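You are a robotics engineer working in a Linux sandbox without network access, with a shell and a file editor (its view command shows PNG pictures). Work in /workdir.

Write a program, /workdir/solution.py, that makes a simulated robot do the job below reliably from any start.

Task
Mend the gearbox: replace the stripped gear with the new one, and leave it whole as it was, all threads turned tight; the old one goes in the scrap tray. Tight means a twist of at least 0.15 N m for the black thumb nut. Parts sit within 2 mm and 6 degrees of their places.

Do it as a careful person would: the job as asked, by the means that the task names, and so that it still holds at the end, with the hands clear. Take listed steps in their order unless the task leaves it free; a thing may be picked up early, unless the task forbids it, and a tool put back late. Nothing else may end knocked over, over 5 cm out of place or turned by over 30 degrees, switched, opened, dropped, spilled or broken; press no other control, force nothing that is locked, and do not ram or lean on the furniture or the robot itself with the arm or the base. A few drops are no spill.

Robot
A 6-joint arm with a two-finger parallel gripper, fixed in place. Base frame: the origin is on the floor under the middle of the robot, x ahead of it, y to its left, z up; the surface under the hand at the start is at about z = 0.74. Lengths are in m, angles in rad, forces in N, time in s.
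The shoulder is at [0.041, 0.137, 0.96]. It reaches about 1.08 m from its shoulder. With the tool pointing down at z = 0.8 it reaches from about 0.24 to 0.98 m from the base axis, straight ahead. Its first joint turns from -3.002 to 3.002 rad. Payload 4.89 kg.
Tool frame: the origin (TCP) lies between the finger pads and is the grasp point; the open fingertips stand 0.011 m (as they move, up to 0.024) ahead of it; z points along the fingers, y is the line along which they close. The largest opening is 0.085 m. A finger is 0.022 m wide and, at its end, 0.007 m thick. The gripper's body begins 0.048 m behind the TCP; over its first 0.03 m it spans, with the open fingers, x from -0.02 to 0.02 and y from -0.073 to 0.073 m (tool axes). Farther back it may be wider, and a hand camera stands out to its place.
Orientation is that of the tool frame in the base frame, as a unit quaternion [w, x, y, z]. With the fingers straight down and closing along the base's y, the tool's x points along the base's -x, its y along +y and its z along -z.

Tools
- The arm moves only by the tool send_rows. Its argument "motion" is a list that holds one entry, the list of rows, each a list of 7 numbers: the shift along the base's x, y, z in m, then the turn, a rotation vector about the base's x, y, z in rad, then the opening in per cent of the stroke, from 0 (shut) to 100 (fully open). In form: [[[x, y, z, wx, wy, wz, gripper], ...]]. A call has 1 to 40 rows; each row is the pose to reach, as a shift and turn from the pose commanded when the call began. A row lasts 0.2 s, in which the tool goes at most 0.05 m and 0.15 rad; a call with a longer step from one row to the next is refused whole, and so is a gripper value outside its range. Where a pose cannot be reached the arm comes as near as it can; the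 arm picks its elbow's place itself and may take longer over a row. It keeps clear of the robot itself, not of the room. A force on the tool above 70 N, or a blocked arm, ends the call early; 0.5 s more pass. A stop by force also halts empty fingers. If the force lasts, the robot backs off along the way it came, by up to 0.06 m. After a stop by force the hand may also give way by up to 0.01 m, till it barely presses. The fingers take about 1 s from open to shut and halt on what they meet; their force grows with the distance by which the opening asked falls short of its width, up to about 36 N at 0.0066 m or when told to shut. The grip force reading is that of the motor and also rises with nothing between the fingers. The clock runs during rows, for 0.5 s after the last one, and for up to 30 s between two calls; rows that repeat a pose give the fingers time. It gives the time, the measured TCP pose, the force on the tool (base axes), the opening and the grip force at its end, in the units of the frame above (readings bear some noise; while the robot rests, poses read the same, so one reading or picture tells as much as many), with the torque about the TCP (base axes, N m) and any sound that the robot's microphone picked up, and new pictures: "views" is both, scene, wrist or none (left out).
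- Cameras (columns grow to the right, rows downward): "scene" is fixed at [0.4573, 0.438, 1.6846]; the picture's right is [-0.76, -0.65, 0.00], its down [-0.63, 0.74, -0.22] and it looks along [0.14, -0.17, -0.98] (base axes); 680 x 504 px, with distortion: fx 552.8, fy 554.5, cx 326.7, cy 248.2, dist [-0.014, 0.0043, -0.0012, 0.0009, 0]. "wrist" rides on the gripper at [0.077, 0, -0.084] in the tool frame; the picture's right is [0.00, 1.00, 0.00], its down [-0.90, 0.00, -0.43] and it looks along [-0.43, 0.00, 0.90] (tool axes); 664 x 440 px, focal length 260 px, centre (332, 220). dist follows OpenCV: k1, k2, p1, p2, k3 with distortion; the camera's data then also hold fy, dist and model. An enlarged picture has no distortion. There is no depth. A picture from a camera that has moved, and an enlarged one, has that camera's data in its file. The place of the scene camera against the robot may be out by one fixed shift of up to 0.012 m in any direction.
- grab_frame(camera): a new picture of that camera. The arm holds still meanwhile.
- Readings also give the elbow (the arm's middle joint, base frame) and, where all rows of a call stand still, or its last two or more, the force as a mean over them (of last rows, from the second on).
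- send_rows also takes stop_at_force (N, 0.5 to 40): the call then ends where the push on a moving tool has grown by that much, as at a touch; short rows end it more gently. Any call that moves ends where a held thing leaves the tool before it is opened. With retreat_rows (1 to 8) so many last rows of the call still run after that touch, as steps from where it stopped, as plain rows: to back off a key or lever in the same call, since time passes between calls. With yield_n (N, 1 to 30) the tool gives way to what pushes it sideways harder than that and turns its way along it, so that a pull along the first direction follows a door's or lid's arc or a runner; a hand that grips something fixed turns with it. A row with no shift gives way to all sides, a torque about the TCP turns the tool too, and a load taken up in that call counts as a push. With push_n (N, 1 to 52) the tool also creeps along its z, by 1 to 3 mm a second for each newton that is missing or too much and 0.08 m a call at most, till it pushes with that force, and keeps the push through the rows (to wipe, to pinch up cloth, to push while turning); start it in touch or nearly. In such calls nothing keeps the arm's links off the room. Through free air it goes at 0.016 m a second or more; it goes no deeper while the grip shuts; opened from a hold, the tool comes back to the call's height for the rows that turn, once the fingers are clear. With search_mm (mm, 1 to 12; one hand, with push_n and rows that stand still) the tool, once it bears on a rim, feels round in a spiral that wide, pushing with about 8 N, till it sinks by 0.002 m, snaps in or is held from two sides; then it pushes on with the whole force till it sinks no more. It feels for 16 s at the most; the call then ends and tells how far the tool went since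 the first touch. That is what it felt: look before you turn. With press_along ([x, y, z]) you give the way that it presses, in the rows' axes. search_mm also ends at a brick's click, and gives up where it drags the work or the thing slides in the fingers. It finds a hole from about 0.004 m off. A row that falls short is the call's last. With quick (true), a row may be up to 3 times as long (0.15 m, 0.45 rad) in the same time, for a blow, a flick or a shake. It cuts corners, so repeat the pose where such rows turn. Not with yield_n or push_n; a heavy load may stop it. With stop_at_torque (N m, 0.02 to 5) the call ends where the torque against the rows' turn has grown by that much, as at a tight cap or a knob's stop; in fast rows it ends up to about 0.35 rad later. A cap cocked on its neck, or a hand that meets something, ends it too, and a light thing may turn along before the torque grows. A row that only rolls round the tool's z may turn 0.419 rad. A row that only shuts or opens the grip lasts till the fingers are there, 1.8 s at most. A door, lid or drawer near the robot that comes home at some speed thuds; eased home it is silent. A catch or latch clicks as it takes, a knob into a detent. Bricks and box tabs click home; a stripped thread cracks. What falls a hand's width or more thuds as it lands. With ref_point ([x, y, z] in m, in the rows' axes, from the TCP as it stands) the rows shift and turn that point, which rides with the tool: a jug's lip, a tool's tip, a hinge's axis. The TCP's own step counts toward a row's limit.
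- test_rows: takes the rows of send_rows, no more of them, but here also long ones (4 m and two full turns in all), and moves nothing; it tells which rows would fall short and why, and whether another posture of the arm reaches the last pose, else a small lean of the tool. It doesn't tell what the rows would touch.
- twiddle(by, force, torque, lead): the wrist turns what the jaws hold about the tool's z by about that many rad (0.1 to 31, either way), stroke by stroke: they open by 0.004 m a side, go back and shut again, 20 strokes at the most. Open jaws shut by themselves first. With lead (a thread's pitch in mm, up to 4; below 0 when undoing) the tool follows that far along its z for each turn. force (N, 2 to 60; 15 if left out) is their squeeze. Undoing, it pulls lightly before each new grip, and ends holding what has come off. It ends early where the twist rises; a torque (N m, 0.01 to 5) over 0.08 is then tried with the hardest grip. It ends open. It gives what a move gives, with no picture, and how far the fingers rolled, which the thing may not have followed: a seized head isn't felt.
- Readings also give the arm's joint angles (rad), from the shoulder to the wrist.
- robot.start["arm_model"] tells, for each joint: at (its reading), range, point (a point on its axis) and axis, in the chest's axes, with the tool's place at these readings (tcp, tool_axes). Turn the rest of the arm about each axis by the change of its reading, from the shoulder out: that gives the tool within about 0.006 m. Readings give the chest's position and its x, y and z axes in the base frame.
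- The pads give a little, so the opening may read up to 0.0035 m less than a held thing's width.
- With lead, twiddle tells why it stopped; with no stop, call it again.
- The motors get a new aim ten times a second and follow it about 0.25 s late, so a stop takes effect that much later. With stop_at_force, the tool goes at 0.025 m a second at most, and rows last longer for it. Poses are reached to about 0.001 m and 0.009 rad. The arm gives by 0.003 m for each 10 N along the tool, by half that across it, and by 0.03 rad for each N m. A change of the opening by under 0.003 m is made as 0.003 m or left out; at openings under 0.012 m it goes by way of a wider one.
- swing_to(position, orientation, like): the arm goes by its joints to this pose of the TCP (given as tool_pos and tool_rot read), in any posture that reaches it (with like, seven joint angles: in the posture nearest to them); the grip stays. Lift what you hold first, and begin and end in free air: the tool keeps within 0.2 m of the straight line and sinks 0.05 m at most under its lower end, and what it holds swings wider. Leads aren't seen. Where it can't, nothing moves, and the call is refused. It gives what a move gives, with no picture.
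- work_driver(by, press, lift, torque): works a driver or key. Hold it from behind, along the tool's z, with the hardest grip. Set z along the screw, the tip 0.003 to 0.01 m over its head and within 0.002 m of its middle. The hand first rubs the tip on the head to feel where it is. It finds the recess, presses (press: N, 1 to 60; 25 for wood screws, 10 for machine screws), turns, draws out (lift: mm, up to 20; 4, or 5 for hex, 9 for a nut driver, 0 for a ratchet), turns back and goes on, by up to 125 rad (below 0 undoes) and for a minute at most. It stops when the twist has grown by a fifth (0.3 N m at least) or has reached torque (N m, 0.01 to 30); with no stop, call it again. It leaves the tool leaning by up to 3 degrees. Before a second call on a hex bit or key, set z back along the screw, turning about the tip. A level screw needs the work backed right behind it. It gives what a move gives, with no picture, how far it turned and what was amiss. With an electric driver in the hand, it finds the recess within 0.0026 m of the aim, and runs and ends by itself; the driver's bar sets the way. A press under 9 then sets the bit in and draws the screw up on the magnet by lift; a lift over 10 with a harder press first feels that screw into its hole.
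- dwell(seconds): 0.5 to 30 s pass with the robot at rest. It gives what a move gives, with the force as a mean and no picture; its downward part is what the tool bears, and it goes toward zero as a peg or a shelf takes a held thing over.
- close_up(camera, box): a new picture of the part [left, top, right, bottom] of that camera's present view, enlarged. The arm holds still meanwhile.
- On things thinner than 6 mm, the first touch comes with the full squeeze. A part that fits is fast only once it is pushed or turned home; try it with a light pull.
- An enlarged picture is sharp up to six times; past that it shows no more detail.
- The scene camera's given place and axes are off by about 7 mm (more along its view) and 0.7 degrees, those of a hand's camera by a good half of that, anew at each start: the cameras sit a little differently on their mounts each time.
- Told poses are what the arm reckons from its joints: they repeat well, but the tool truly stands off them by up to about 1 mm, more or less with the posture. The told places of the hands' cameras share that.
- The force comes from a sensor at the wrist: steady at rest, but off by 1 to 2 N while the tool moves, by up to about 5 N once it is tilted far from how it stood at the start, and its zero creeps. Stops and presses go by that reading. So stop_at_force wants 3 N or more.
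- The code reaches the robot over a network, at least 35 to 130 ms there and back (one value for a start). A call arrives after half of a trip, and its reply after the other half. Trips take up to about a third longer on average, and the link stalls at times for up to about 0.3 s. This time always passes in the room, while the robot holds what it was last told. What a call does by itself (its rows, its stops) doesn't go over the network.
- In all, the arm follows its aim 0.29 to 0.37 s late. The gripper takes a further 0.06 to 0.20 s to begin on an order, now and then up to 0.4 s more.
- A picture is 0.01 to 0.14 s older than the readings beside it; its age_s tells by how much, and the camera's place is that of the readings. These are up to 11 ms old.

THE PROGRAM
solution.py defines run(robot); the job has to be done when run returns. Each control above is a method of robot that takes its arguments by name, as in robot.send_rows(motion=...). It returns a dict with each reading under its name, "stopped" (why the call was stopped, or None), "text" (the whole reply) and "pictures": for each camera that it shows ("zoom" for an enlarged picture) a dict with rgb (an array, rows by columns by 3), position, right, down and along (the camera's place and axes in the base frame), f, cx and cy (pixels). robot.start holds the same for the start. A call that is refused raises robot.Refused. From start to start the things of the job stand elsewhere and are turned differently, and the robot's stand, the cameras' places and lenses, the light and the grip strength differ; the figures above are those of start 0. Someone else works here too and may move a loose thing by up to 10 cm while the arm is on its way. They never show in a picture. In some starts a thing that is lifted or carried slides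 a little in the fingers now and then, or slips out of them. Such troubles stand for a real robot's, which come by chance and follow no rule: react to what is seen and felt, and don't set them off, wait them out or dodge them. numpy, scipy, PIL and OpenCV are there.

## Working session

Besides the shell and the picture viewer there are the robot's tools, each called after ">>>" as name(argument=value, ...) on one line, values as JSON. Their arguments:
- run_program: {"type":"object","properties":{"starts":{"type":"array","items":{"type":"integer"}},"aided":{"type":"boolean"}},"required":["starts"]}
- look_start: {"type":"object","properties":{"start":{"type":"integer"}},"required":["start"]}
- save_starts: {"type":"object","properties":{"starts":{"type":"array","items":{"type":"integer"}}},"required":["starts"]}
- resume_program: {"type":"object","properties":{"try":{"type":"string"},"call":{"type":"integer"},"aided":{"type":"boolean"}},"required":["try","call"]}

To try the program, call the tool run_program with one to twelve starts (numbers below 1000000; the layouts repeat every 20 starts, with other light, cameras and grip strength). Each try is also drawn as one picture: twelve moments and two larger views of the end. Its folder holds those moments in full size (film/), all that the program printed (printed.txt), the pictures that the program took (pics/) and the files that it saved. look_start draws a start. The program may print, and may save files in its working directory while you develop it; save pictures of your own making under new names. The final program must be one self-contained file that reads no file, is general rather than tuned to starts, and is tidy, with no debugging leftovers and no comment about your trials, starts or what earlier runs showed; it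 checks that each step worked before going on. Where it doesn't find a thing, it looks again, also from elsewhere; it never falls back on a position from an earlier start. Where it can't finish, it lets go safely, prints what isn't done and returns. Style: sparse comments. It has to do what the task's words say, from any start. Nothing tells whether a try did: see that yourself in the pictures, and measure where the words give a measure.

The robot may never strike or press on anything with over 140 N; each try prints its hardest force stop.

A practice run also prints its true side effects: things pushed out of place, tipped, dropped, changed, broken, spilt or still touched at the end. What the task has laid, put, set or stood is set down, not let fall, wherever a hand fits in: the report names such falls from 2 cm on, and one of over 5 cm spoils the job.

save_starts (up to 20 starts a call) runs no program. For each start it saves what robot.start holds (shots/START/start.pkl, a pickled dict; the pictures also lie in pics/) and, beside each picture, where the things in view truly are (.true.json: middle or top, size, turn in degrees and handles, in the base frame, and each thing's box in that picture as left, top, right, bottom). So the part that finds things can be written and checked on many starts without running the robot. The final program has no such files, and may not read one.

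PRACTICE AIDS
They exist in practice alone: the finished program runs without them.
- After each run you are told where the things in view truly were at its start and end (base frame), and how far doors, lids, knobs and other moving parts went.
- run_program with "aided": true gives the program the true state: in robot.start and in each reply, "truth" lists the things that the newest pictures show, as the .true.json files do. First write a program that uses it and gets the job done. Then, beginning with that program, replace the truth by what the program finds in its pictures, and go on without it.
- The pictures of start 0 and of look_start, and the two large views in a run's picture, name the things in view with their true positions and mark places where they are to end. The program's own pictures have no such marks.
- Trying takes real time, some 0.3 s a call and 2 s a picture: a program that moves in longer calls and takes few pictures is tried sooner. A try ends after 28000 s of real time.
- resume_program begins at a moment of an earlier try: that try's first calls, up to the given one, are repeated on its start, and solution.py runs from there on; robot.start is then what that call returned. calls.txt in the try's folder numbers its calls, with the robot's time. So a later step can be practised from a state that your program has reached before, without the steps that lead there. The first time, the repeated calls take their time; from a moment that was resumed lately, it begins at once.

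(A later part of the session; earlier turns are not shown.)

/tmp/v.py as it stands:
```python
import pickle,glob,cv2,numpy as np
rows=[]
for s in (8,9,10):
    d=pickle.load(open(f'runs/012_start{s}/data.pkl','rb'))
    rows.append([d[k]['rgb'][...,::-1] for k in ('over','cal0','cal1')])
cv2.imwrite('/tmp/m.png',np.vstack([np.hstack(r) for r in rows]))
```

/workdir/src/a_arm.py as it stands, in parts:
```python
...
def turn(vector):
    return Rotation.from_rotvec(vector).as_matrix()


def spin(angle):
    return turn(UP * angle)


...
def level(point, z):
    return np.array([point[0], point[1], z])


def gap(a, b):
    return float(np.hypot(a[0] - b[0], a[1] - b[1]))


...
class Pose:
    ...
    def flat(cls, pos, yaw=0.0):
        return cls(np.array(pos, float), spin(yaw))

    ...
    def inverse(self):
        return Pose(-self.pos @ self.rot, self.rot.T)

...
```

>>> run_program(starts=[1,8,9,3,15,10], aided=true)

```text
start 1: the program ran to its end; ended at 13 s after 13 calls; force stops 0; side effects: none; picture: runs/012_start1/film.png
truly, at the start (base frame, m): new gear middle [0.678, 0.177, 0.757], turned -164.0 degrees; blue gear middle [0.617, 0.39, 0.806], turned -90.0 degrees; red drum gear middle [0.617, 0.354, 0.813], turned -90.0 degrees; top bar middle [0.617, 0.4, 0.824], turned -90.0 degrees; black thumb nut middle [0.617, 0.49, 0.834], turned -90.0 degrees; black thumb nut middle [0.617, 0.31, 0.834], turned -90.0 degrees; stripped gear middle [0.618, 0.427, 0.799], turned -90.0 degrees; scrap top [0.642, 0.645, 0.753], turned -90.0 degrees; motor pinion middle [0.617, 0.463, 0.794], turned to -0.0 degrees (shut 0.0, open 360.0); gearbox frame middle [0.617, 0.4, 0.793], turned -90.0 degrees; gearbox project board middle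 [0.632, 0.4, 0.75], turned -90.0 degrees
truly, at the end (base frame, m): new gear middle [0.678, 0.177, 0.757], turned -164.0 degrees; blue gear middle [0.617, 0.39, 0.806], turned -90.0 degrees; red drum gear middle [0.617, 0.354, 0.813], turned -90.0 degrees; top bar middle [0.617, 0.4, 0.824], turned -90.0 degrees; black thumb nut middle [0.617, 0.49, 0.834], turned -90.0 degrees; black thumb nut middle [0.617, 0.31, 0.834], turned -90.0 degrees; stripped gear middle [0.618, 0.427, 0.799], turned -90.0 degrees; scrap top [0.642, 0.645, 0.753], turned -90.0 degrees; green lead middle [0.889, 0.095, 0.743]; gearbox project board middle [0.632, 0.4, 0.75], turned -90.0 degrees; gearbox frame middle [0.617, 0.4, 0.793], turned -90.0 degrees; motor pinion middle [0.617, 0.463, 0.794], turned to -0.0 degrees (shut 0.0, open 360.0); gearbox leaflet middle [0.9, 0.4, 0.873], turned -90.0 degrees; teal club t-shirt middle [0.619, -0.131, 0.772], its own corners (two of the hem, then the upper outer ends) [[0.615, -0.052, 0.741], [0.623, -0.124, 0.741], [0.521, -0.18, 0.741], [0.696, -0.076, 0.741]], the middle of its top edge [0.597, -0.215, 0.745], 20% lying open; blue lead middle [0.835, -0.093, 0.743]
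truly, parts that move: motor pinion turns from 0 (shut) to 360 (open) degrees: -0 at the start, -0 to -0 on the way, -0 at the end
over [-0.1 -0.2  0.1] 0.401 None
cal0 [-0.2  0.  -0.3] 0.393 None
cal1 [-0.3 -0.3 -0.2] -1.108 None
cal2 [ 0.  -0.2  0.3] -2.681 None
cal3 [-0.3 -0.1  0. ] 1.965 None
new [0.3 0.  0. ] 0.073 None

start 8: the program ran to its end; ended at 16 s after 13 calls; force stops 0; side effects: none; picture: runs/012_start8/film.png
truly, at the start (base frame, m): new gear middle [0.713, 0.282, 0.757], turned 95.0 degrees; blue gear middle [0.717, 0.44, 0.806], turned -90.0 degrees; red drum gear middle [0.717, 0.403, 0.813], turned -90.0 degrees; top bar middle [0.717, 0.45, 0.824], turned -90.0 degrees; black thumb nut middle [0.717, 0.54, 0.834], turned -90.0 degrees; black thumb nut middle [0.717, 0.36, 0.834], turned -90.0 degrees; stripped gear middle [0.718, 0.476, 0.799], turned -90.0 degrees; scrap top [0.742, 0.695, 0.753], turned -90.0 degrees; teal club t-shirt middle [0.719, -0.081, 0.772], its own corners (two of the hem, then the upper outer ends) [[0.715, -0.002, 0.741], [0.723, -0.074, 0.741], [0.621, -0.13, 0.741], [0.796, -0.026, 0.741]], the middle of its top edge [0.697, -0.165, 0.745], 20% lying open
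truly, at the end (base frame, m): new gear middle [0.713, 0.282, 0.757], turned 95.0 degrees; blue gear middle [0.717, 0.44, 0.806], turned -90.0 degrees; red drum gear middle [0.717, 0.403, 0.813], turned -90.0 degrees; top bar middle [0.717, 0.45, 0.824], turned -90.0 degrees; black thumb nut middle [0.717, 0.54, 0.834], turned -90.0 degrees; black thumb nut middle [0.717, 0.36, 0.834], turned -90.0 degrees; stripped gear middle [0.718, 0.476, 0.799], turned -90.0 degrees; scrap top [0.742, 0.695, 0.753], turned -90.0 degrees; gearbox frame middle [0.717, 0.45, 0.793], turned -90.0 degrees; gearbox project board middle [0.732, 0.45, 0.75], turned -90.0 degrees; green lead middle [0.989, 0.145, 0.743]; gearbox leaflet middle [1.0, 0.45, 0.873], turned -90.0 degrees; teal club t-shirt middle [0.719, -0.081, 0.772], its own corners (two of the hem, then the upper outer ends) [[0.715, -0.002, 0.741], [0.723, -0.074, 0.741], [0.621, -0.13, 0.741], [0.796, -0.026, 0.741]], the middle of its top edge [0.697, -0.165, 0.745], 20% lying open; blue lead middle [0.935, -0.044, 0.743]; green plug middle [1.098, 0.171, 0.746], turned -90.0 degrees; scrap tray middle [0.742, 0.695, 0.759], turned -90.0 degrees
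truly, parts that move: motor pinion turns from 0 (shut) to 360 (open) degrees: -0 at the start, -0 to -0 on the way, -0 at the end
over [ 0.1 -0.3  0.9] 0.41 None
cal0 [ 0.  -0.4  0.5] 0.403 None
cal1 [-0.4  0.1 -0.2] -1.107 None
cal2 [0.1 0.3 0.2] -2.684 None
cal3 [ 0.1 -0.5 -0.4] 1.97 None
new [ 0.   0.5 -0.4] 0.218 None

start 9: the program ran to its end; ended at 12 s after 13 calls; force stops 0; side effects: none; picture: runs/012_start9/film.png
truly, at the start (base frame, m): new gear middle [0.458, 0.466, 0.757], turned 167.0 degrees; blue gear middle [0.302, 0.641, 0.806], turned -45.0 degrees; red drum gear middle [0.328, 0.616, 0.813], turned -45.0 degrees; top bar middle [0.295, 0.648, 0.824], turned -45.0 degrees; black thumb nut middle [0.231, 0.712, 0.834], turned -45.0 degrees; black thumb nut middle [0.359, 0.585, 0.834], turned -45.0 degrees; stripped gear middle [0.277, 0.668, 0.799], turned -45.0 degrees; scrap top [0.139, 0.839, 0.753], turned -45.0 degrees; gearbox frame middle [0.295, 0.648, 0.793], turned -45.0 degrees; motor pinion middle [0.25, 0.693, 0.794], turned to -0.0 degrees (shut 0.0, open 360.0); gearbox project board middle [0.305, 0.659, 0.75], turned -45.0 degrees; teal club t-shirt middle [0.672, 0.275, 0.772], its own corners (two of the hem, then the upper outer ends) [[0.613, 0.327, 0.741], [0.67, 0.282, 0.741], [0.637, 0.17, 0.741], [0.688, 0.368, 0.741]], the middle of its top edge [0.715, 0.199, 0.745], 20% lying open
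truly, at the end (base frame, m): new gear middle [0.458, 0.466, 0.757], turned 167.0 degrees; blue gear middle [0.302, 0.641, 0.806], turned -45.0 degrees; red drum gear middle [0.328, 0.616, 0.813], turned -45.0 degrees; top bar middle [0.295, 0.648, 0.824], turned -45.0 degrees; black thumb nut middle [0.231, 0.712, 0.834], turned -45.0 degrees; black thumb nut middle [0.359, 0.585, 0.834], turned -45.0 degrees; stripped gear middle [0.277, 0.668, 0.799], turned -45.0 degrees; scrap top [0.139, 0.839, 0.753], turned -45.0 degrees; gearbox frame middle [0.295, 0.648, 0.793], turned -45.0 degrees; gearbox project board middle [0.305, 0.659, 0.75], turned -45.0 degrees; teal club t-shirt middle [0.672, 0.275, 0.772], its own corners (two of the hem, then the upper outer ends) [[0.613, 0.327, 0.741], [0.67, 0.282, 0.741], [0.637, 0.17, 0.741], [0.688, 0.368, 0.741]], the middle of its top edge [0.715, 0.199, 0.745], 20% lying open; green lead middle [0.703, 0.625, 0.743]; motor pinion middle [0.25, 0.693, 0.794], turned to -0.0 degrees (shut 0.0, open 360.0); blue lead middle [0.798, 0.454, 0.743]; gearbox leaflet middle [0.494, 0.86, 0.873], turned -44.0 degrees; green plug middle [0.761, 0.72, 0.746], turned -45.0 degrees
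truly, parts that move: motor pinion turns from 0 (shut) to 360 (open) degrees: -0 at the start, -0 to -0 on the way, -0 at the end
over [-0.9  0.5  0.1] 0.23 None
cal0 [ 0.2 -0.1 -0.1] 0.225 None
cal1 [ 0.1 -0.4  0.2] -1.288 None
cal2 [-0.3  0.1  0.3] -2.381 None
cal3 [ 0.3  0.3 -0.3] 1.772 None
new [ 0.  -0.1  0. ] -0.141 None

start 3: the program ran to its end; ended at 14 s after 13 calls; force stops 0; side effects: none; picture: runs/012_start3/film.png
truly, at the start (base frame, m): new gear middle [0.617, 0.191, 0.757], turned -30.0 degrees; blue gear middle [0.617, 0.34, 0.806], turned -90.0 degrees; red drum gear middle [0.617, 0.303, 0.813], turned -90.0 degrees; top bar middle [0.617, 0.35, 0.824], turned -90.0 degrees; black thumb nut middle [0.617, 0.44, 0.834], turned -90.0 degrees; black thumb nut middle [0.617, 0.26, 0.834], turned -90.0 degrees; stripped gear middle [0.618, 0.376, 0.799], turned -90.0 degrees; scrap top [0.644, 0.536, 0.753], turned -158.0 degrees; gearbox frame middle [0.617, 0.35, 0.793], turned -90.0 degrees; motor pinion middle [0.617, 0.413, 0.794], turned to -0.0 degrees (shut 0.0, open 360.0); gearbox project board middle [0.632, 0.35, 0.75], turned -90.0 degrees
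truly, at the end (base frame, m): new gear middle [0.617, 0.191, 0.757], turned -30.0 degrees; blue gear middle [0.617, 0.34, 0.806], turned -90.0 degrees; red drum gear middle [0.617, 0.303, 0.813], turned -90.0 degrees; top bar middle [0.617, 0.35, 0.824], turned -90.0 degrees; black thumb nut middle [0.617, 0.44, 0.834], turned -90.0 degrees; black thumb nut middle [0.617, 0.26, 0.834], turned -90.0 degrees; stripped gear middle [0.618, 0.376, 0.799], turned -90.0 degrees; scrap top [0.644, 0.536, 0.753], turned -158.0 degrees; gearbox frame middle [0.617, 0.35, 0.793], turned -90.0 degrees; gearbox project board middle [0.632, 0.35, 0.75], turned -90.0 degrees; motor pinion middle [0.617, 0.413, 0.794], turned to -0.0 degrees (shut 0.0, open 360.0); gearbox leaflet middle [0.9, 0.35, 0.873], turned -90.0 degrees; green lead middle [0.889, 0.045, 0.743]; scrap tray middle [0.644, 0.536, 0.759], turned -158.0 degrees; teal club t-shirt middle [0.619, -0.181, 0.772], its own corners (two of the hem, then the upper outer ends) [[0.615, -0.102, 0.741], [0.623, -0.174, 0.741], [0.521, -0.23, 0.741], [0.696, -0.126, 0.741]], the middle of its top edge [0.597, -0.265, 0.745], 20% lying open; blue lead middle [0.835, -0.144, 0.743]
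truly, parts that move: motor pinion turns from 0 (shut) to 360 (open) degrees: -0 at the start, -0 to -0 on the way, -0 at the end
over [-0.8  0.3  0.1] 0.337 None
cal0 [-0.1  0.   0.4] 0.328 None
cal1 [ 0.  -0.6  0.2] -1.175 None
cal2 [-0.1 -0.3  0.5] -2.758 None
cal3 [ 0.1 -0.1  0. ] 1.887 None
new [ 0.3 -0.1  0.2] 0.103 None

start 15: the program ran to its end; ended at 15 s after 13 calls; force stops 0; side effects: none; picture: runs/012_start15/film.png
truly, at the start (base frame, m): new gear middle [0.657, 0.219, 0.757], turned -64.0 degrees; blue gear middle [0.617, 0.49, 0.806], turned -90.0 degrees; red drum gear middle [0.617, 0.454, 0.813], turned -90.0 degrees; top bar middle [0.617, 0.5, 0.824], turned -90.0 degrees; black thumb nut middle [0.617, 0.59, 0.834], turned -90.0 degrees; black thumb nut middle [0.617, 0.41, 0.834], turned -90.0 degrees; stripped gear middle [0.618, 0.527, 0.799], turned -90.0 degrees; scrap top [0.578, 0.681, 0.753], turned -11.0 degrees
truly, at the end (base frame, m): new gear middle [0.657, 0.219, 0.757], turned -64.0 degrees; blue gear middle [0.617, 0.49, 0.806], turned -90.0 degrees; red drum gear middle [0.617, 0.454, 0.813], turned -90.0 degrees; top bar middle [0.617, 0.5, 0.824], turned -90.0 degrees; black thumb nut middle [0.617, 0.59, 0.834], turned -90.0 degrees; black thumb nut middle [0.617, 0.41, 0.834], turned -90.0 degrees; stripped gear middle [0.618, 0.527, 0.799], turned -90.0 degrees; scrap top [0.578, 0.681, 0.753], turned -11.0 degrees; green lead middle [0.889, 0.195, 0.743]; teal club t-shirt middle [0.619, -0.031, 0.772], its own corners (two of the hem, then the upper outer ends) [[0.615, 0.048, 0.741], [0.623, -0.024, 0.741], [0.521, -0.08, 0.741], [0.696, 0.024, 0.741]], the middle of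 its top edge [0.597, -0.115, 0.745], 20% lying open; blue lead middle [0.835, 0.007, 0.743]; gearbox project board middle [0.632, 0.5, 0.75], turned -90.0 degrees; gearbox frame middle [0.617, 0.5, 0.793], turned -90.0 degrees; motor pinion middle [0.617, 0.563, 0.794], turned to -0.0 degrees (shut 0.0, open 360.0); green plug middle [0.998, 0.221, 0.746], turned -90.0 degrees; green plug middle [0.998, 0.169, 0.746], turned -90.0 degrees
truly, parts that move: motor pinion turns from 0 (shut) to 360 (open) degrees: -0 at the start, -0 to -0 on the way, -0 at the end
over [-0.1 -0.6  0.2] 0.524 None
cal0 [0.4 0.  0.3] 0.515 None
cal1 [-0.1  0.1 -0.1] -0.988 None
cal2 [ 0.  -0.7 -0.5] -2.546 None
cal3 [0.3 0.4 0.6] 2.087 None
new [ 0.3 -0.1  0.2] 0.138 None

start 10: the program ran to its end; ended at 14 s after 13 calls; force stops 0; side effects: none; picture: runs/012_start10/film.png
truly, at the start (base frame, m): new gear middle [0.683, 0.198, 0.757], turned 141.0 degrees; blue gear middle [0.667, 0.39, 0.806], turned -90.0 degrees; red drum gear middle [0.667, 0.353, 0.813], turned -90.0 degrees; top bar middle [0.667, 0.4, 0.824], turned -90.0 degrees; black thumb nut middle [0.667, 0.49, 0.834], turned -90.0 degrees; black thumb nut middle [0.667, 0.31, 0.834], turned -90.0 degrees; stripped gear middle [0.668, 0.426, 0.799], turned -90.0 degrees; scrap top [0.68, 0.582, 0.753], turned 5.0 degrees; motor pinion middle [0.667, 0.463, 0.794], turned to -0.0 degrees (shut 0.0, open 360.0); gearbox frame middle [0.667, 0.4, 0.793], turned -90.0 degrees; gearbox project board middle [0.682, 0.4, 0.75], turned -90.0 degrees; scrap tray middle [0.68, 0.582, 0.759], turned 5.0 degrees
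truly, at the end (base frame, m): new gear middle [0.683, 0.198, 0.757], turned 141.0 degrees; blue gear middle [0.667, 0.39, 0.806], turned -90.0 degrees; red drum gear middle [0.667, 0.353, 0.813], turned -90.0 degrees; top bar middle [0.667, 0.4, 0.824], turned -90.0 degrees; black thumb nut middle [0.667, 0.49, 0.834], turned -90.0 degrees; black thumb nut middle [0.667, 0.31, 0.834], turned -90.0 degrees; stripped gear middle [0.668, 0.426, 0.799], turned -90.0 degrees; scrap top [0.68, 0.582, 0.753], turned 5.0 degrees; gearbox frame middle [0.667, 0.4, 0.793], turned -90.0 degrees; gearbox project board middle [0.682, 0.4, 0.75], turned -90.0 degrees; green lead middle [0.939, 0.095, 0.743]; teal club t-shirt middle [0.669, -0.131, 0.772], its own corners (two of the hem, then the upper outer ends) [[0.665, -0.052, 0.741], [0.673, -0.124, 0.741], [0.571, -0.18, 0.741], [0.746, -0.076, 0.741]], the middle of its top edge [0.647, -0.215, 0.745], 20% lying open; blue lead middle [0.885, -0.094, 0.743]; gearbox leaflet middle [0.958, 0.47, 0.873], turned -91.0 degrees; green plug middle [1.048, 0.121, 0.746], turned -90.0 degrees; scrap tray middle [0.68, 0.582, 0.759], turned 5.0 degrees
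truly, parts that move: motor pinion turns from 0 (shut) to 360 (open) degrees: -0 at the start, -0 to -0 on the way, -0 at the end
over [ 0.5 -0.2 -0.3] 0.375 None
cal0 [-0.   0.4 -0.3] 0.37 None
cal1 [-0.3 -0.5  0. ] -1.141 None
cal2 [-0.1 -0.2 -0.4] -2.716 None
cal3 [-0.1  0.5 -0.1] 1.936 None
new [-0.2  0.   0.3] 0.103 None
```

```bash
cd /workdir; sed -i s/011_/012_/ /tmp/v.py; python3 /tmp/v.py
```

```text
(no output)
```

View /tmp/m.png

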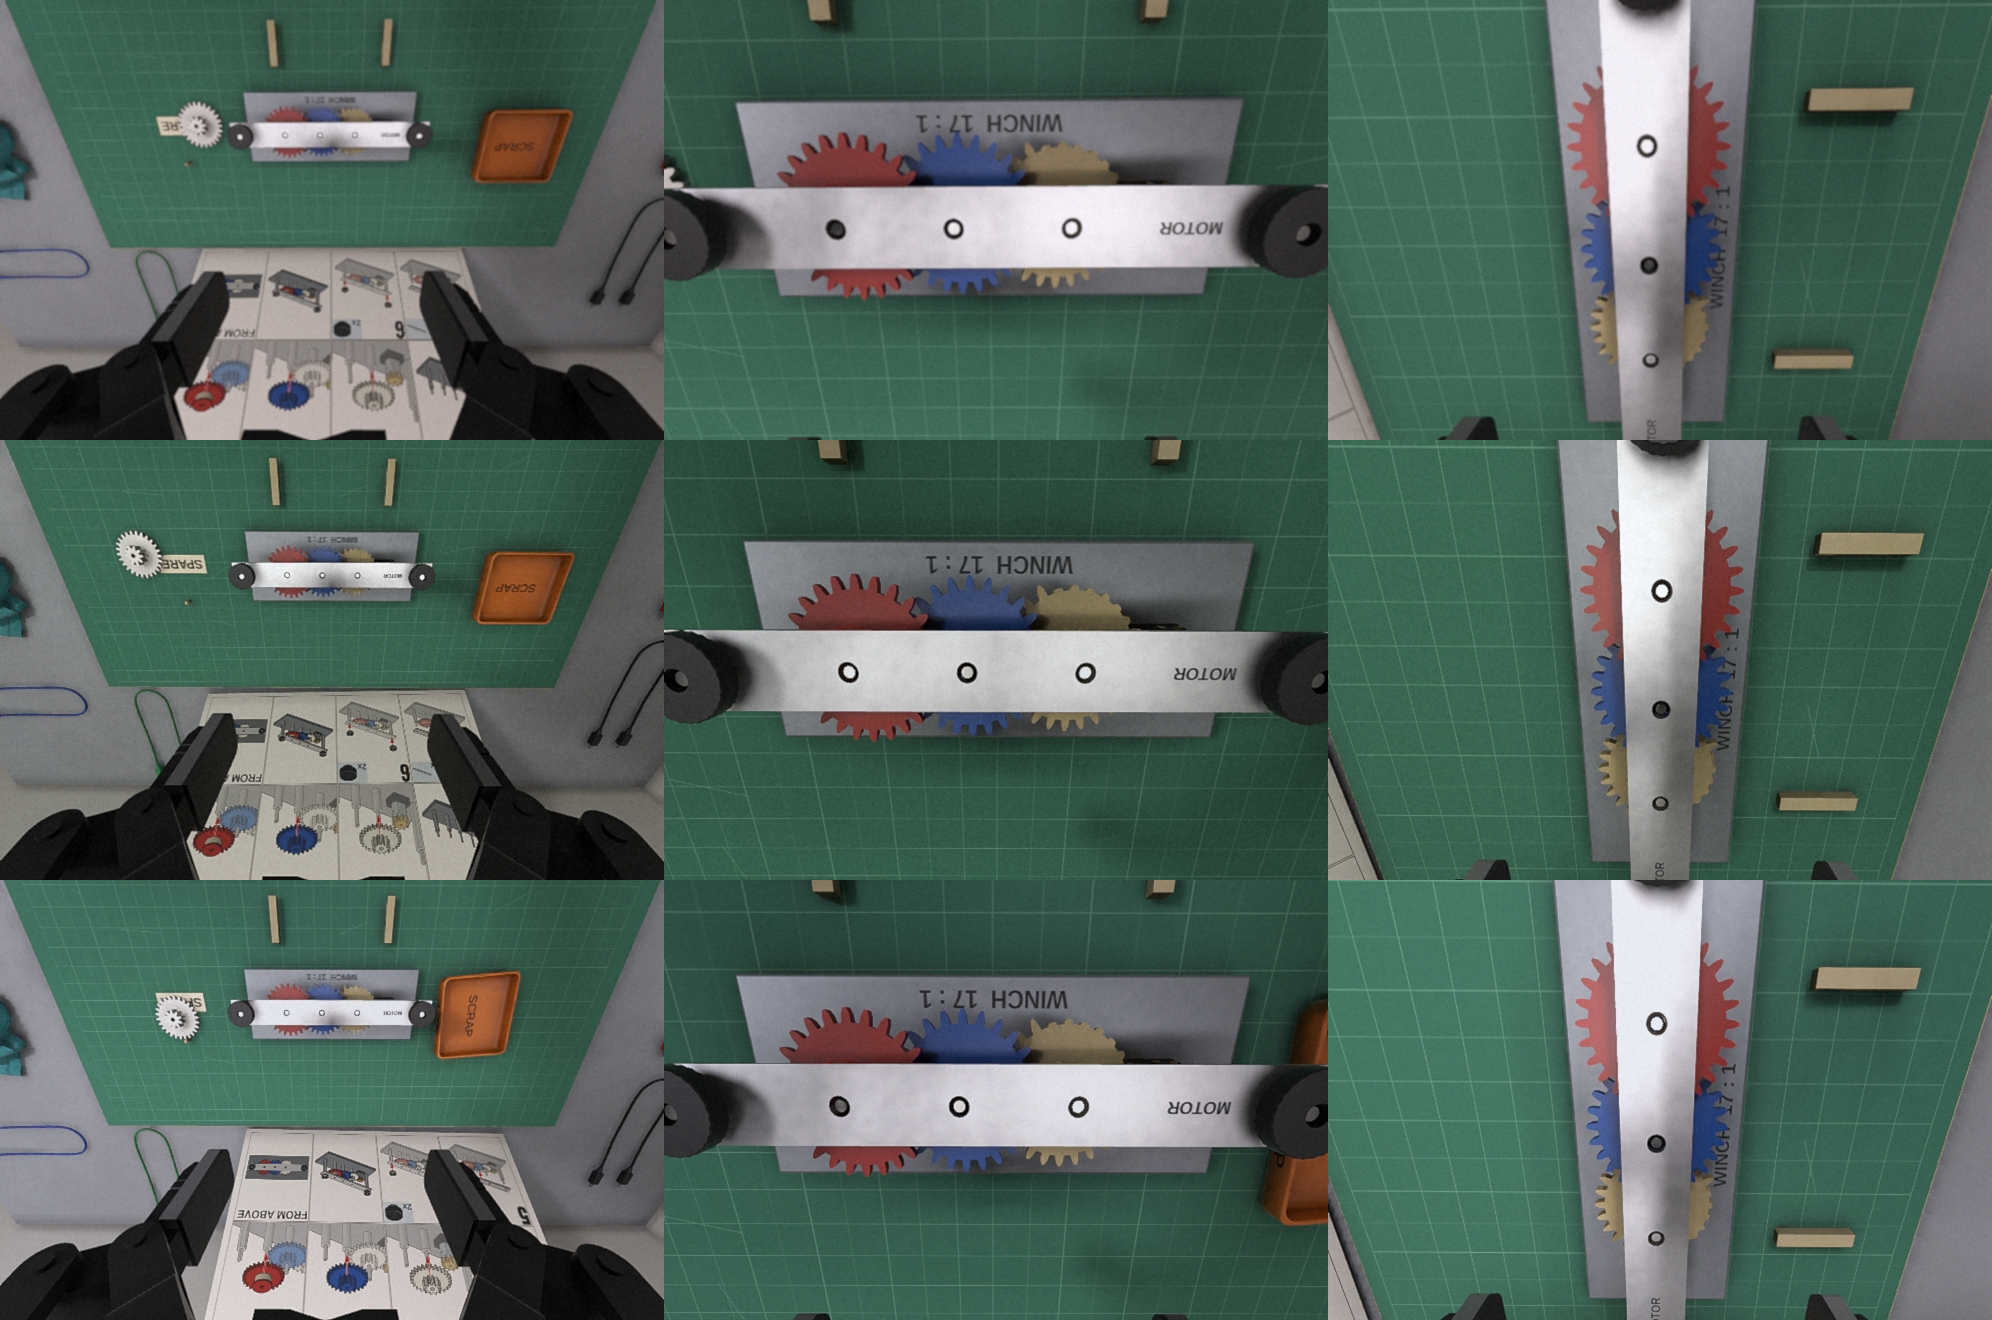

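```bash
cd /workdir; cat > /tmp/v3.py <<'EOF'
import pickle,numpy as np,sys,cv2,json
sys.path.insert(0,'src')
from a_arm import *
# pixel convention: zoom vs full
for n in ('a','sp'):
    A=pickle.load(open(f'runs/002_start0/{n}.pkl','rb')); Z=pickle.load(open(f'runs/002_start0/{n}_z0.pkl','rb'))
    print({k:v for k,v in Z.items() if k!='rgb'}, A['along'])
    g=lambda p: cv2.cvtColor(p['rgb'],cv2.COLOR_RGB2GRAY).astype(np.float32)
    for off in (0,0.5):
        v,u=np.mgrid[:440,:664].astype(np.float32)
        k=A['f']/Z['f']
        w=cv2.remap(g(A),(u+off-Z['cx'])*k+A['cx']-off,(v+off-Z['cy'])*k+A['cy']-off,cv2.INTER_CUBIC)
        M=np.eye(2,3,dtype=np.float32)
        _,M=cv2.findTransformECC(w,g(Z),M,cv2.MOTION_TRANSLATION); print(off,M[:,2])
def proj(p,P):
    d=np.array(P)-p['position']; return p['cx']+p['f']*d@p['right']/(d@p['along']),p['cy']+p['f']*d@p['down']/(d@p['along'])
for s in (1,8,9,3,15,10):
    d=pickle.load(open(f'runs/012_start{s}/data.pkl','rb')); T={t['name']:t for t in d['truth']}
    F=Pose.flat(level(T['top bar']['centre'],0.749),np.radians(T['top bar']['yaw']))
    p=d['over']; im=cv2.medianBlur(p['rgb'],3)
    pts=dict(mat=F([0.01,0.09,0]),plate=F([0.085,-0.033,0.008]),red=F([0.046,-0.021,0.062]),blue=F([0.005,-0.021,0.055]),old=F([-0.03,0.019,0.048]),bar=F([-0.01,0,0.078]),nut=F([0.09,0.007,0.092]),new=level(T['new gear']['centre'],0.755)+[0.018,0,0],tray=np.array(T['scrap']['top'])+[0.02,0.02,0],rest=F([0.05,-0.095,0.009]))
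    print(s,{k:tuple(int(c) for c in im[int(proj(p,P)[1]),int(proj(p,P)[0])]) for k,P in pts.items()})
EOF
python3 /tmp/v3.py
```

```text
{'position': array([0.5642, 0.3019, 1.0043]), 'right': array([-0.0014,  1.    , -0.0016]), 'down': array([0.9039, 0.002 , 0.4279]), 'along': array([ 4.279e-01, -8.000e-04, -9.039e-01]), 'f': 520.9, 'cx': 332.0, 'cy': 220.0, 'age_s': 0.102} [ 0.4271 -0.0014 -0.9042]
0 [-0.7744918 -0.7115995]
0.5 [-1.2814988 -1.2014235]
{'position': array([0.5544, 0.1109, 0.9251]), 'right': array([0.0019, 1.    , 0.0055]), 'down': array([ 0.904 , -0.0041,  0.4276]), 'along': array([ 0.4276,  0.0041, -0.904 ]), 'f': 520.9, 'cx': 332.0, 'cy': 220.0, 'age_s': 0.122} [ 0.4275  0.0052 -0.904 ]
0 [0.85599804 0.32826048]
0.5 [ 0.3516577  -0.18954566]
1 {'mat': (78, 125, 98), 'plate': (172, 167, 166), 'red': (162, 81, 75), 'blue': (84, 96, 137), 'old': (152, 130, 98), 'bar': (190, 179, 173), 'nut': (77, 72, 69), 'new': (237, 222, 207), 'tray': (169, 86, 39), 'rest': (64, 102, 80)}
8 {'mat': (60, 102, 84), 'plate': (143, 142, 150), 'red': (134, 84, 89), 'blue': (83, 87, 109), 'old': (189, 183, 187), 'bar': (208, 201, 205), 'nut': (65, 62, 64), 'new': (167, 159, 156), 'tray': (130, 66, 31), 'rest': (50, 85, 71)}
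9 {'mat': (56, 99, 78), 'plate': (151, 155, 159), 'red': (143, 80, 76), 'blue': (72, 88, 128), 'old': (103, 92, 74), 'bar': (168, 166, 163), 'nut': (63, 62, 63), 'new': (203, 202, 194), 'tray': (151, 81, 37), 'rest': (47, 82, 66)}
3 {'mat': (64, 111, 91), 'plate': (151, 158, 166), 'red': (141, 78, 76), 'blue': (73, 90, 126), 'old': (168, 167, 167), 'bar': (178, 180, 182), 'nut': (67, 68, 71), 'new': (194, 193, 191), 'tray': (147, 82, 48), 'rest': (52, 91, 75)}
15 {'mat': (59, 100, 75), 'plate': (136, 133, 130), 'red': (124, 56, 50), 'blue': (56, 68, 101), 'old': (107, 96, 73), 'bar': (136, 129, 120), 'nut': (52, 55, 51), 'new': (208, 198, 180), 'tray': (124, 65, 31), 'rest': (47, 78, 60)}
10 {'mat': (70, 119, 100), 'plate': (156, 157, 168), 'red': (151, 82, 81), 'blue': (80, 94, 144), 'old': (137, 124, 102), 'bar': (182, 180, 186), 'nut': (70, 72, 74), 'new': (211, 206, 208), 'tray': (173, 97, 56), 'rest': (55, 95, 80)}
```

```bash
cd /workdir; cat > src/b_see.py <<'EOF'


# ---------------------------------------------------------------- seeing

def greenness(rgb):
    return (2 * rgb[..., 1] - rgb[..., 0] - rgb[..., 2]) / (rgb.sum(-1) + 12)


# Edge channels, scaled so that a clear edge is a step of about 1. Single ones fall outwards.
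CHANNELS = {
    'colour': lambda rgb: rgb / 90,
    'bright': lambda rgb: rgb.mean(-1, keepdims=True) / 60,
    'dark': lambda rgb: -rgb.mean(-1, keepdims=True) / 45,
    'off mat': lambda rgb: -greenness(rgb)[..., None] / 0.22,
}


class Picture:
    def __init__(self, data, correction=None, hidden=None):
        self.rgb = cv2.GaussianBlur(data['rgb'].astype(np.float32), (0, 0), 0.6)
        axes = np.c_[data['right'], data['down'], data['along']]
        self.told = Pose(np.array(data['position']), Rotation.from_matrix(axes).as_matrix())
        self.camera = self.told * correction if correction else self.told
        self.f = data['f']
        self.centre = np.array([data['cx'], data['cy']]) - 0.5
        for corners in hidden or []:
            hull = cv2.convexHull(np.round(self.project(corners)).astype(np.int32))
            self.rgb[cv2.fillConvexPoly(np.zeros(self.rgb.shape[:2], np.uint8), hull, 1) > 0] = np.nan

    def rays(self, points):
        local = (points - self.camera.pos) @ self.camera.rot
        return local / np.maximum(local[..., 2:], 1e-3)

    def project(self, points):
        return self.rays(points)[..., :2] * self.f + self.centre

    def sample(self, points):
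        """The colours at these points in space; NaN where they can't be seen."""
        pixels = np.clip(self.project(points), -9, 9999).astype(np.float32)
        return cv2.remap(self.rgb, pixels.reshape(-1, points.shape[-2], 2), None, cv2.INTER_LINEAR,
                         borderValue=(np.nan,) * 3).reshape(points.shape)


@dataclass
class Outline:
    """Points on a level edge of a thing, with their outward normals, in the thing's own frame."""
    points: np.ndarray
    normals: np.ndarray
    channel: str
    facing: int = 0

    def visible(self, pose, picture):
        if not self.facing:
            return self
        eye = pose.inverse()(picture.camera.pos) - self.points
        keep = self.facing * (eye * self.normals).sum(1) > -0.004
        return Outline(self.points[keep], self.normals[keep], self.channel)


def polygon(corners, z, channel, spacing, facing=0, margin=0.0):
    """Corners run counterclockwise round what is inside."""
    points, normals = [], []
    for a, b in zip(corners, np.roll(corners, -1, 0)):
        length = gap(a, b)
        along = (b - a) / length
        count = max(1, round((length - 2 * margin) / spacing))
        for k in range(count):
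            points.append(level(a + along * (margin + (k + 0.5) / count * (length - 2 * margin)), z))
            normals.append([along[1], -along[0], 0])
    return Outline(np.array(points), np.array(normals), channel, facing)


def rectangle(length, width):
    return np.array([[1, 1], [-1, 1], [-1, -1], [1, -1]]) * [length / 2, width / 2]


def ring(radius, count=32, at=0.0):
    angles = np.arange(count) * 2 * np.pi / count
    return np.c_[at + radius * np.cos(angles), radius * np.sin(angles)]


def cogs(count, profile):
    """A toothed wheel with a tooth on its x axis; profile lists (radius, half thickness) from root to tip."""
    tooth = [(r, -t) for r, t in profile] + list(profile[::-1])
    tooth = np.array([[np.sqrt(r * r - t * t), t, 0] for r, t in tooth])
    return np.vstack([tooth @ spin(2 * np.pi * k / count).T for k in range(count)])[:, :2]


def strength(change):
    return change[..., 0] if change.shape[-1] == 1 else np.linalg.norm(change, axis=-1)


def best_pose(picture, outlines, poses, blur):
    """Of these poses, the one whose outlines lie on the clearest edges."""
    rots = np.array([p.rot.T for p in poses])
    places = np.array([p.pos for p in poses])[:, None]
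    total = 0
    for outline in outlines:
        outline = outline.visible(poses[len(poses) // 2], picture)
        if len(outline.points):
            inner, outer = (CHANNELS[outline.channel](picture.sample(
                (outline.points + side * blur * outline.normals) @ rots + places)) for side in (-1, 1))
            total = total + np.nan_to_num(np.clip(strength(inner - outer), -0.6, 0.6)).sum(1)
    return poses[int(np.argmax(total))]


def around(pose, x=(0,), y=(0,), z=(0,), pitch=(0,), yaw=(0,)):
    turns = [pose.rot @ turn([0, b, 0]) @ spin(c) for b in pitch for c in yaw]
    shifts = [pose([a, b, c]) for a in x for b in y for c in z]
    return [Pose(shift, rot) for rot in turns for shift in shifts]


def span(reach, step):
    count = round(reach / step)
    return np.arange(-count, count + 1) * step


@dataclass
class Edges:
    """The edges found in a picture near a thing's outlines."""
    picture: Picture
    points: np.ndarray
    normals: np.ndarray
    rays: np.ndarray
    sought: int

    @classmethod
    def find(cls, picture, outlines, pose, reach):
        pixel = np.linalg.norm(pose.pos - picture.camera.pos) / picture.f
        step = pixel / 2
        offsets = span(reach + 4 * pixel, step)
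        found, sought = [], 0
        for outline in outlines:
            outline = outline.visible(pose, picture)
            if not len(outline.points):
                continue
            lines = pose(outline.points[:, None] + offsets[:, None] * outline.normals[:, None])
            values = CHANNELS[outline.channel](picture.sample(lines))
            slope = strength(-ndimage.gaussian_filter1d(values, 2, 1, order=1, truncate=3))[:, 6:-6] * 8
            seen = np.isfinite(slope).all(1)
            sought += seen.sum()
            slope = np.nan_to_num(slope)
            peak = np.argmax(slope * (1 - 0.3 * (offsets[6:-6] / offsets[-7]) ** 2), 1)
            rows, inside = np.arange(len(peak)), np.clip(peak, 1, slope.shape[1] - 2)
            a, b, c = (slope[rows, inside + k] for k in (-1, 0, 1))
            offset = offsets[inside + 6] + step * np.clip((a - c) / np.minimum(2 * (a - 2 * b + c), -1e-6), -1, 1)
            good = seen & (peak == inside) & (b > 0.2)
            points, normals = outline.points[good], outline.normals[good]
            found.append((points, normals, picture.rays(pose(points + offset[good, None] * normals))))
        return cls(picture, *(np.vstack(part) for part in zip(*found)), sought)

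    def misfit(self, pose, camera=None):
        """How far each edge lies outside the outline, in mm."""
        eye = pose.inverse() * (camera or self.picture.camera)
        rays = self.rays @ eye.rot.T
        hits = eye.pos + rays * ((self.points[:, 2] - eye.pos[2]) / rays[:, 2])[:, None]
        return 1e3 * ((hits - self.points) * self.normals).sum(1)

    def support(self, pose):
        return (np.abs(self.misfit(pose)) < 0.45).sum() / max(self.sought, 25)


def softened(misfit, scale):
    return misfit / (1 + (misfit / scale) ** 2) ** 0.4


def fit(picture, outlines, pose, slack, reaches):
    """Refines a pose on the edges. slack: how far it may move along and turn about its own axes."""
    slack = np.array(slack, float)
    start, step = pose, np.zeros(6)

    def moved(step):
        return start * Pose(step[:3] * slack[:3], turn(step[3:] * slack[3:]))

    for reach in reaches:
        edges = Edges.find(picture, outlines, pose, reach)
        step = least_squares(lambda s: np.r_[softened(edges.misfit(moved(s)), 300 * reach), 0.4 * s], step).x
        pose = moved(step)
    return pose, edges.support(pose)
EOF
cat > dev/lib.py <<'EOF'
import pickle, glob, json, sys, os
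for f in sorted(glob.glob('/workdir/src/[a-z]_*.py')):
    exec(compile(open(f).read(), f, 'exec'))
def overlay(pic, items, k=2):
    im = cv2.resize(np.nan_to_num(pic.rgb, nan=255)[..., ::-1].clip(0,255).astype(np.uint8), None, fx=k, fy=k, interpolation=cv2.INTER_CUBIC)
    for outs, pose in items:
        for o in outs:
            o = o.visible(pose, pic)
            for u, v in pic.project(pose(o.points)):
                if abs(u) < 1e4 and abs(v) < 1e4: cv2.circle(im, (int(((u + .5) * k - .5) * 8), int(((v + .5) * k - .5) * 8)), 8, (0, 255, 255), -1, cv2.LINE_AA, 3)
    return im
def montage(ims, cols, name='/tmp/m.png'):
    h=max(i.shape[0] for i in ims); w=max(i.shape[1] for i in ims)
    ims=[cv2.copyMakeBorder(i,0,h-i.shape[0],0,w-i.shape[1],cv2.BORDER_CONSTANT) for i in ims]
    while len(ims)%cols: ims.append(np.zeros_like(ims[0]))
    cv2.imwrite(name,np.vstack([np.hstack(ims[i:i+cols]) for i in range(0,len(ims),cols)]))
np.set_printoptions(suppress=True, precision=2, linewidth=170)
EOF
cat > dev/t1.py <<'EOF'
exec(open('/workdir/dev/lib.py').read())
def model(g):
    zp, L, Wd, zb, wb, rh, u0, u1, u2 = g
    return [polygon(rectangle(L, Wd), zp, 'off mat', 0.003, -1, 0.002), polygon(rectangle(0.15, wb), zb, 'bright', 0.004, 0, 0.012)] + [polygon(ring(rh, 16, u), zb, 'dark', 1) for u in (u0, u1, u2)]
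g0 = np.array([0.008, 0.21, 0.084, 0.078, 0.024, 0.003, -0.0265, 0.01, 0.0465])
cals = {}
for s in (1, 8, 9, 3, 15, 10):
    d = pickle.load(open(f'/workdir/runs/012_start{s}/data.pkl', 'rb')); T = {t['name']: t for t in d['truth']}
    F = Pose.flat(level(T['top bar']['centre'], 0.749), np.radians(T['top bar']['yaw']))
    M = model(g0); M[1] = Outline(M[1].points[np.abs(M[1].normals[:, 1]) > .5], M[1].normals[np.abs(M[1].normals[:, 1]) > .5], 'bright')
    pics = [Picture(d[f'cal{k}']) for k in range(4)]
    E = []
    for p in pics:
        q = best_pose(p, M, around(F, span(0.012, 0.0015), span(0.012, 0.0015), span(0.012, 0.004)), 0.0015)
        q, sup = fit(p, M, q, [0.01, 0.01, 0.01, 0.01, 0.01, 0.02], [0.003, 0.002, 0.001])
        E.append([Edges.find(p, [m], q, 0.001) for m in M])
        print('   ', round(sup, 2), (q.pos - F.pos) * 1e3, end='')
    print()
    def res(x, free):
        C = Pose(x[:3] / 1e3, turn(x[3:6] / 1e3)); G = F * Pose.flat([x[6] / 1e3, x[7] / 1e3, 0], x[8] / 1e3)
        y = x[9:] * free
        out = []
        for es in E:
            cam = es[0].picture.told * C
            e = es[0]; out.append(e.misfit(G * Pose.flat([0, 0, y[0] / 1e3]), cam) - y[1] - y[2] * np.abs(e.normals[:, 0]))
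            e = es[1]; out.append(e.misfit(G * Pose.flat([0, y[3] / 1e3, 0]), cam) - y[4])
            for j in range(3): out.append(es[2 + j].misfit(G * Pose.flat([y[6 + j] / 1e3, y[3] / 1e3, 0]), cam) - y[5])
        return np.r_[softened(np.concatenate(out), 0.3), x[9:] * 0.01]
    for free in (1, 0):
        r = least_squares(res, np.zeros(18), args=(free,))
        print(s, 'cam', r.x[:6], 'frame', r.x[6:9], 'geom', r.x[9:] * free, 'rms', np.sqrt(np.mean(r.fun ** 2)).round(3))
    cals[s] = r.x
pickle.dump(cals, open('/tmp/cals.pkl', 'wb'))
EOF
python3 dev/t1.py
```

```text
    0.8 [-3.9   1.51  9.39]    0.86 [-4.37 -3.45  9.8 ]    0.84 [ 0.67 -3.09  9.54]    0.86 [1.03 1.14 9.62]
1 cam [-1.62 -2.41  7.69 -6.23 -9.02 16.62] frame [ 1.04 -1.64 -9.75] geom [ 3.55 -0.35 -0.39 -0.04  0.03  0.13  0.2  -0.19 -0.51] rms 0.092
1 cam [-1.55 -2.27  9.58 -0.89 -9.43 16.58] frame [ 1.01 -1.65 -9.9 ] geom [0. 0. 0. 0. 0. 0. 0. 0. 0.] rms 0.153
    0.83 [ 1.75 -3.41  7.64]    0.86 [ 4.65 -0.62  8.03]    0.84 [1.63 3.11 7.78]    0.85 [-1.4   0.03  8.5 ]
8 cam [ 4.57 -0.08  4.08  8.89 -9.53  9.52] frame [ 0.27  1.66 -7.36] geom [ 2.55  0.31  0.54 -0.06  0.23  0.15 -0.12  0.01  0.17] rms 0.102
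8 cam [ 4.22 -0.7   7.96 13.44 -7.58  7.7 ] frame [ 0.25  1.65 -4.97] geom [0. 0. 0. 0. 0. 0. 0. 0. 0.] rms 0.156
    0.81 [-2.51  1.1   7.72]    0.87 [-1.11  0.09  8.25]    0.84 [-0.66  0.48  8.03]    0.86 [-1.34  1.29  8.23]
9 cam [-0.7  -1.92  5.2   0.54  2.27 -2.39] frame [-1.86 -0.4  -0.52] geom [ 0.59  0.42  0.77 -0.1   0.09  0.17  0.45  0.3   0.16] rms 0.116
9 cam [-0.54 -2.29  7.62  2.95  0.79  0.68] frame [-1.64 -0.44 -3.99] geom [0. 0. 0. 0. 0. 0. 0. 0. 0.] rms 0.165
    0.8 [ 1.16  1.24 12.6 ]    0.87 [ 0.59  1.94 13.15]    0.83 [-0.35  1.52 13.31]    0.86 [-0.03  0.7  13.19]
3 cam [ 1.71 -4.54  9.26  2.85 -6.2  -3.23] frame [-1.22  0.34 -2.39] geom [ 3.38 -0.13  0.03 -0.12  0.09  0.16  0.06 -0.04 -0.07] rms 0.091
3 cam [ 1.72 -4.62 11.99  8.48 -6.86 -0.58] frame [-1.3   0.32 -5.16] geom [0. 0. 0. 0. 0. 0. 0. 0. 0.] rms 0.162
    0.82 [-3.58  1.03  4.89]    0.87 [ 1.67 -3.57  5.05]    0.85 [6.24 1.84 5.3 ]    0.86 [0.54 6.15 5.33]
15 cam [ 0.08  2.1   4.83 -5.16  2.2   0.09] frame [-1.33  1.22 -1.1 ] geom [ 3.67 -0.37 -0.33  0.01  0.01  0.17  0.38  0.08 -0.21] rms 0.106
15 cam [-0.    2.19  6.75 -0.07  3.47 -3.54] frame [-1.35  1.22  2.66] geom [0. 0. 0. 0. 0. 0. 0. 0. 0.] rms 0.165
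    0.81 [-3.68 -1.44  7.71]    0.88 [-0.33 -2.52  7.53]    0.84 [0.55 0.58 7.71]    0.86 [-2.74  1.86  7.92]
10 cam [ 1.29 -0.69  5.31 -2.3   0.09 -2.04] frame [ 0.65 -1.56  0.43] geom [ 3.17 -0.08  0.15 -0.01  0.11  0.16 -0.11 -0.21 -0.19] rms 0.091
10 cam [ 0.94 -0.81  8.06  3.04  3.16 -7.9 ] frame [ 0.52 -1.57  7.04] geom [0. 0. 0. 0. 0. 0. 0. 0. 0.] rms 0.155
```

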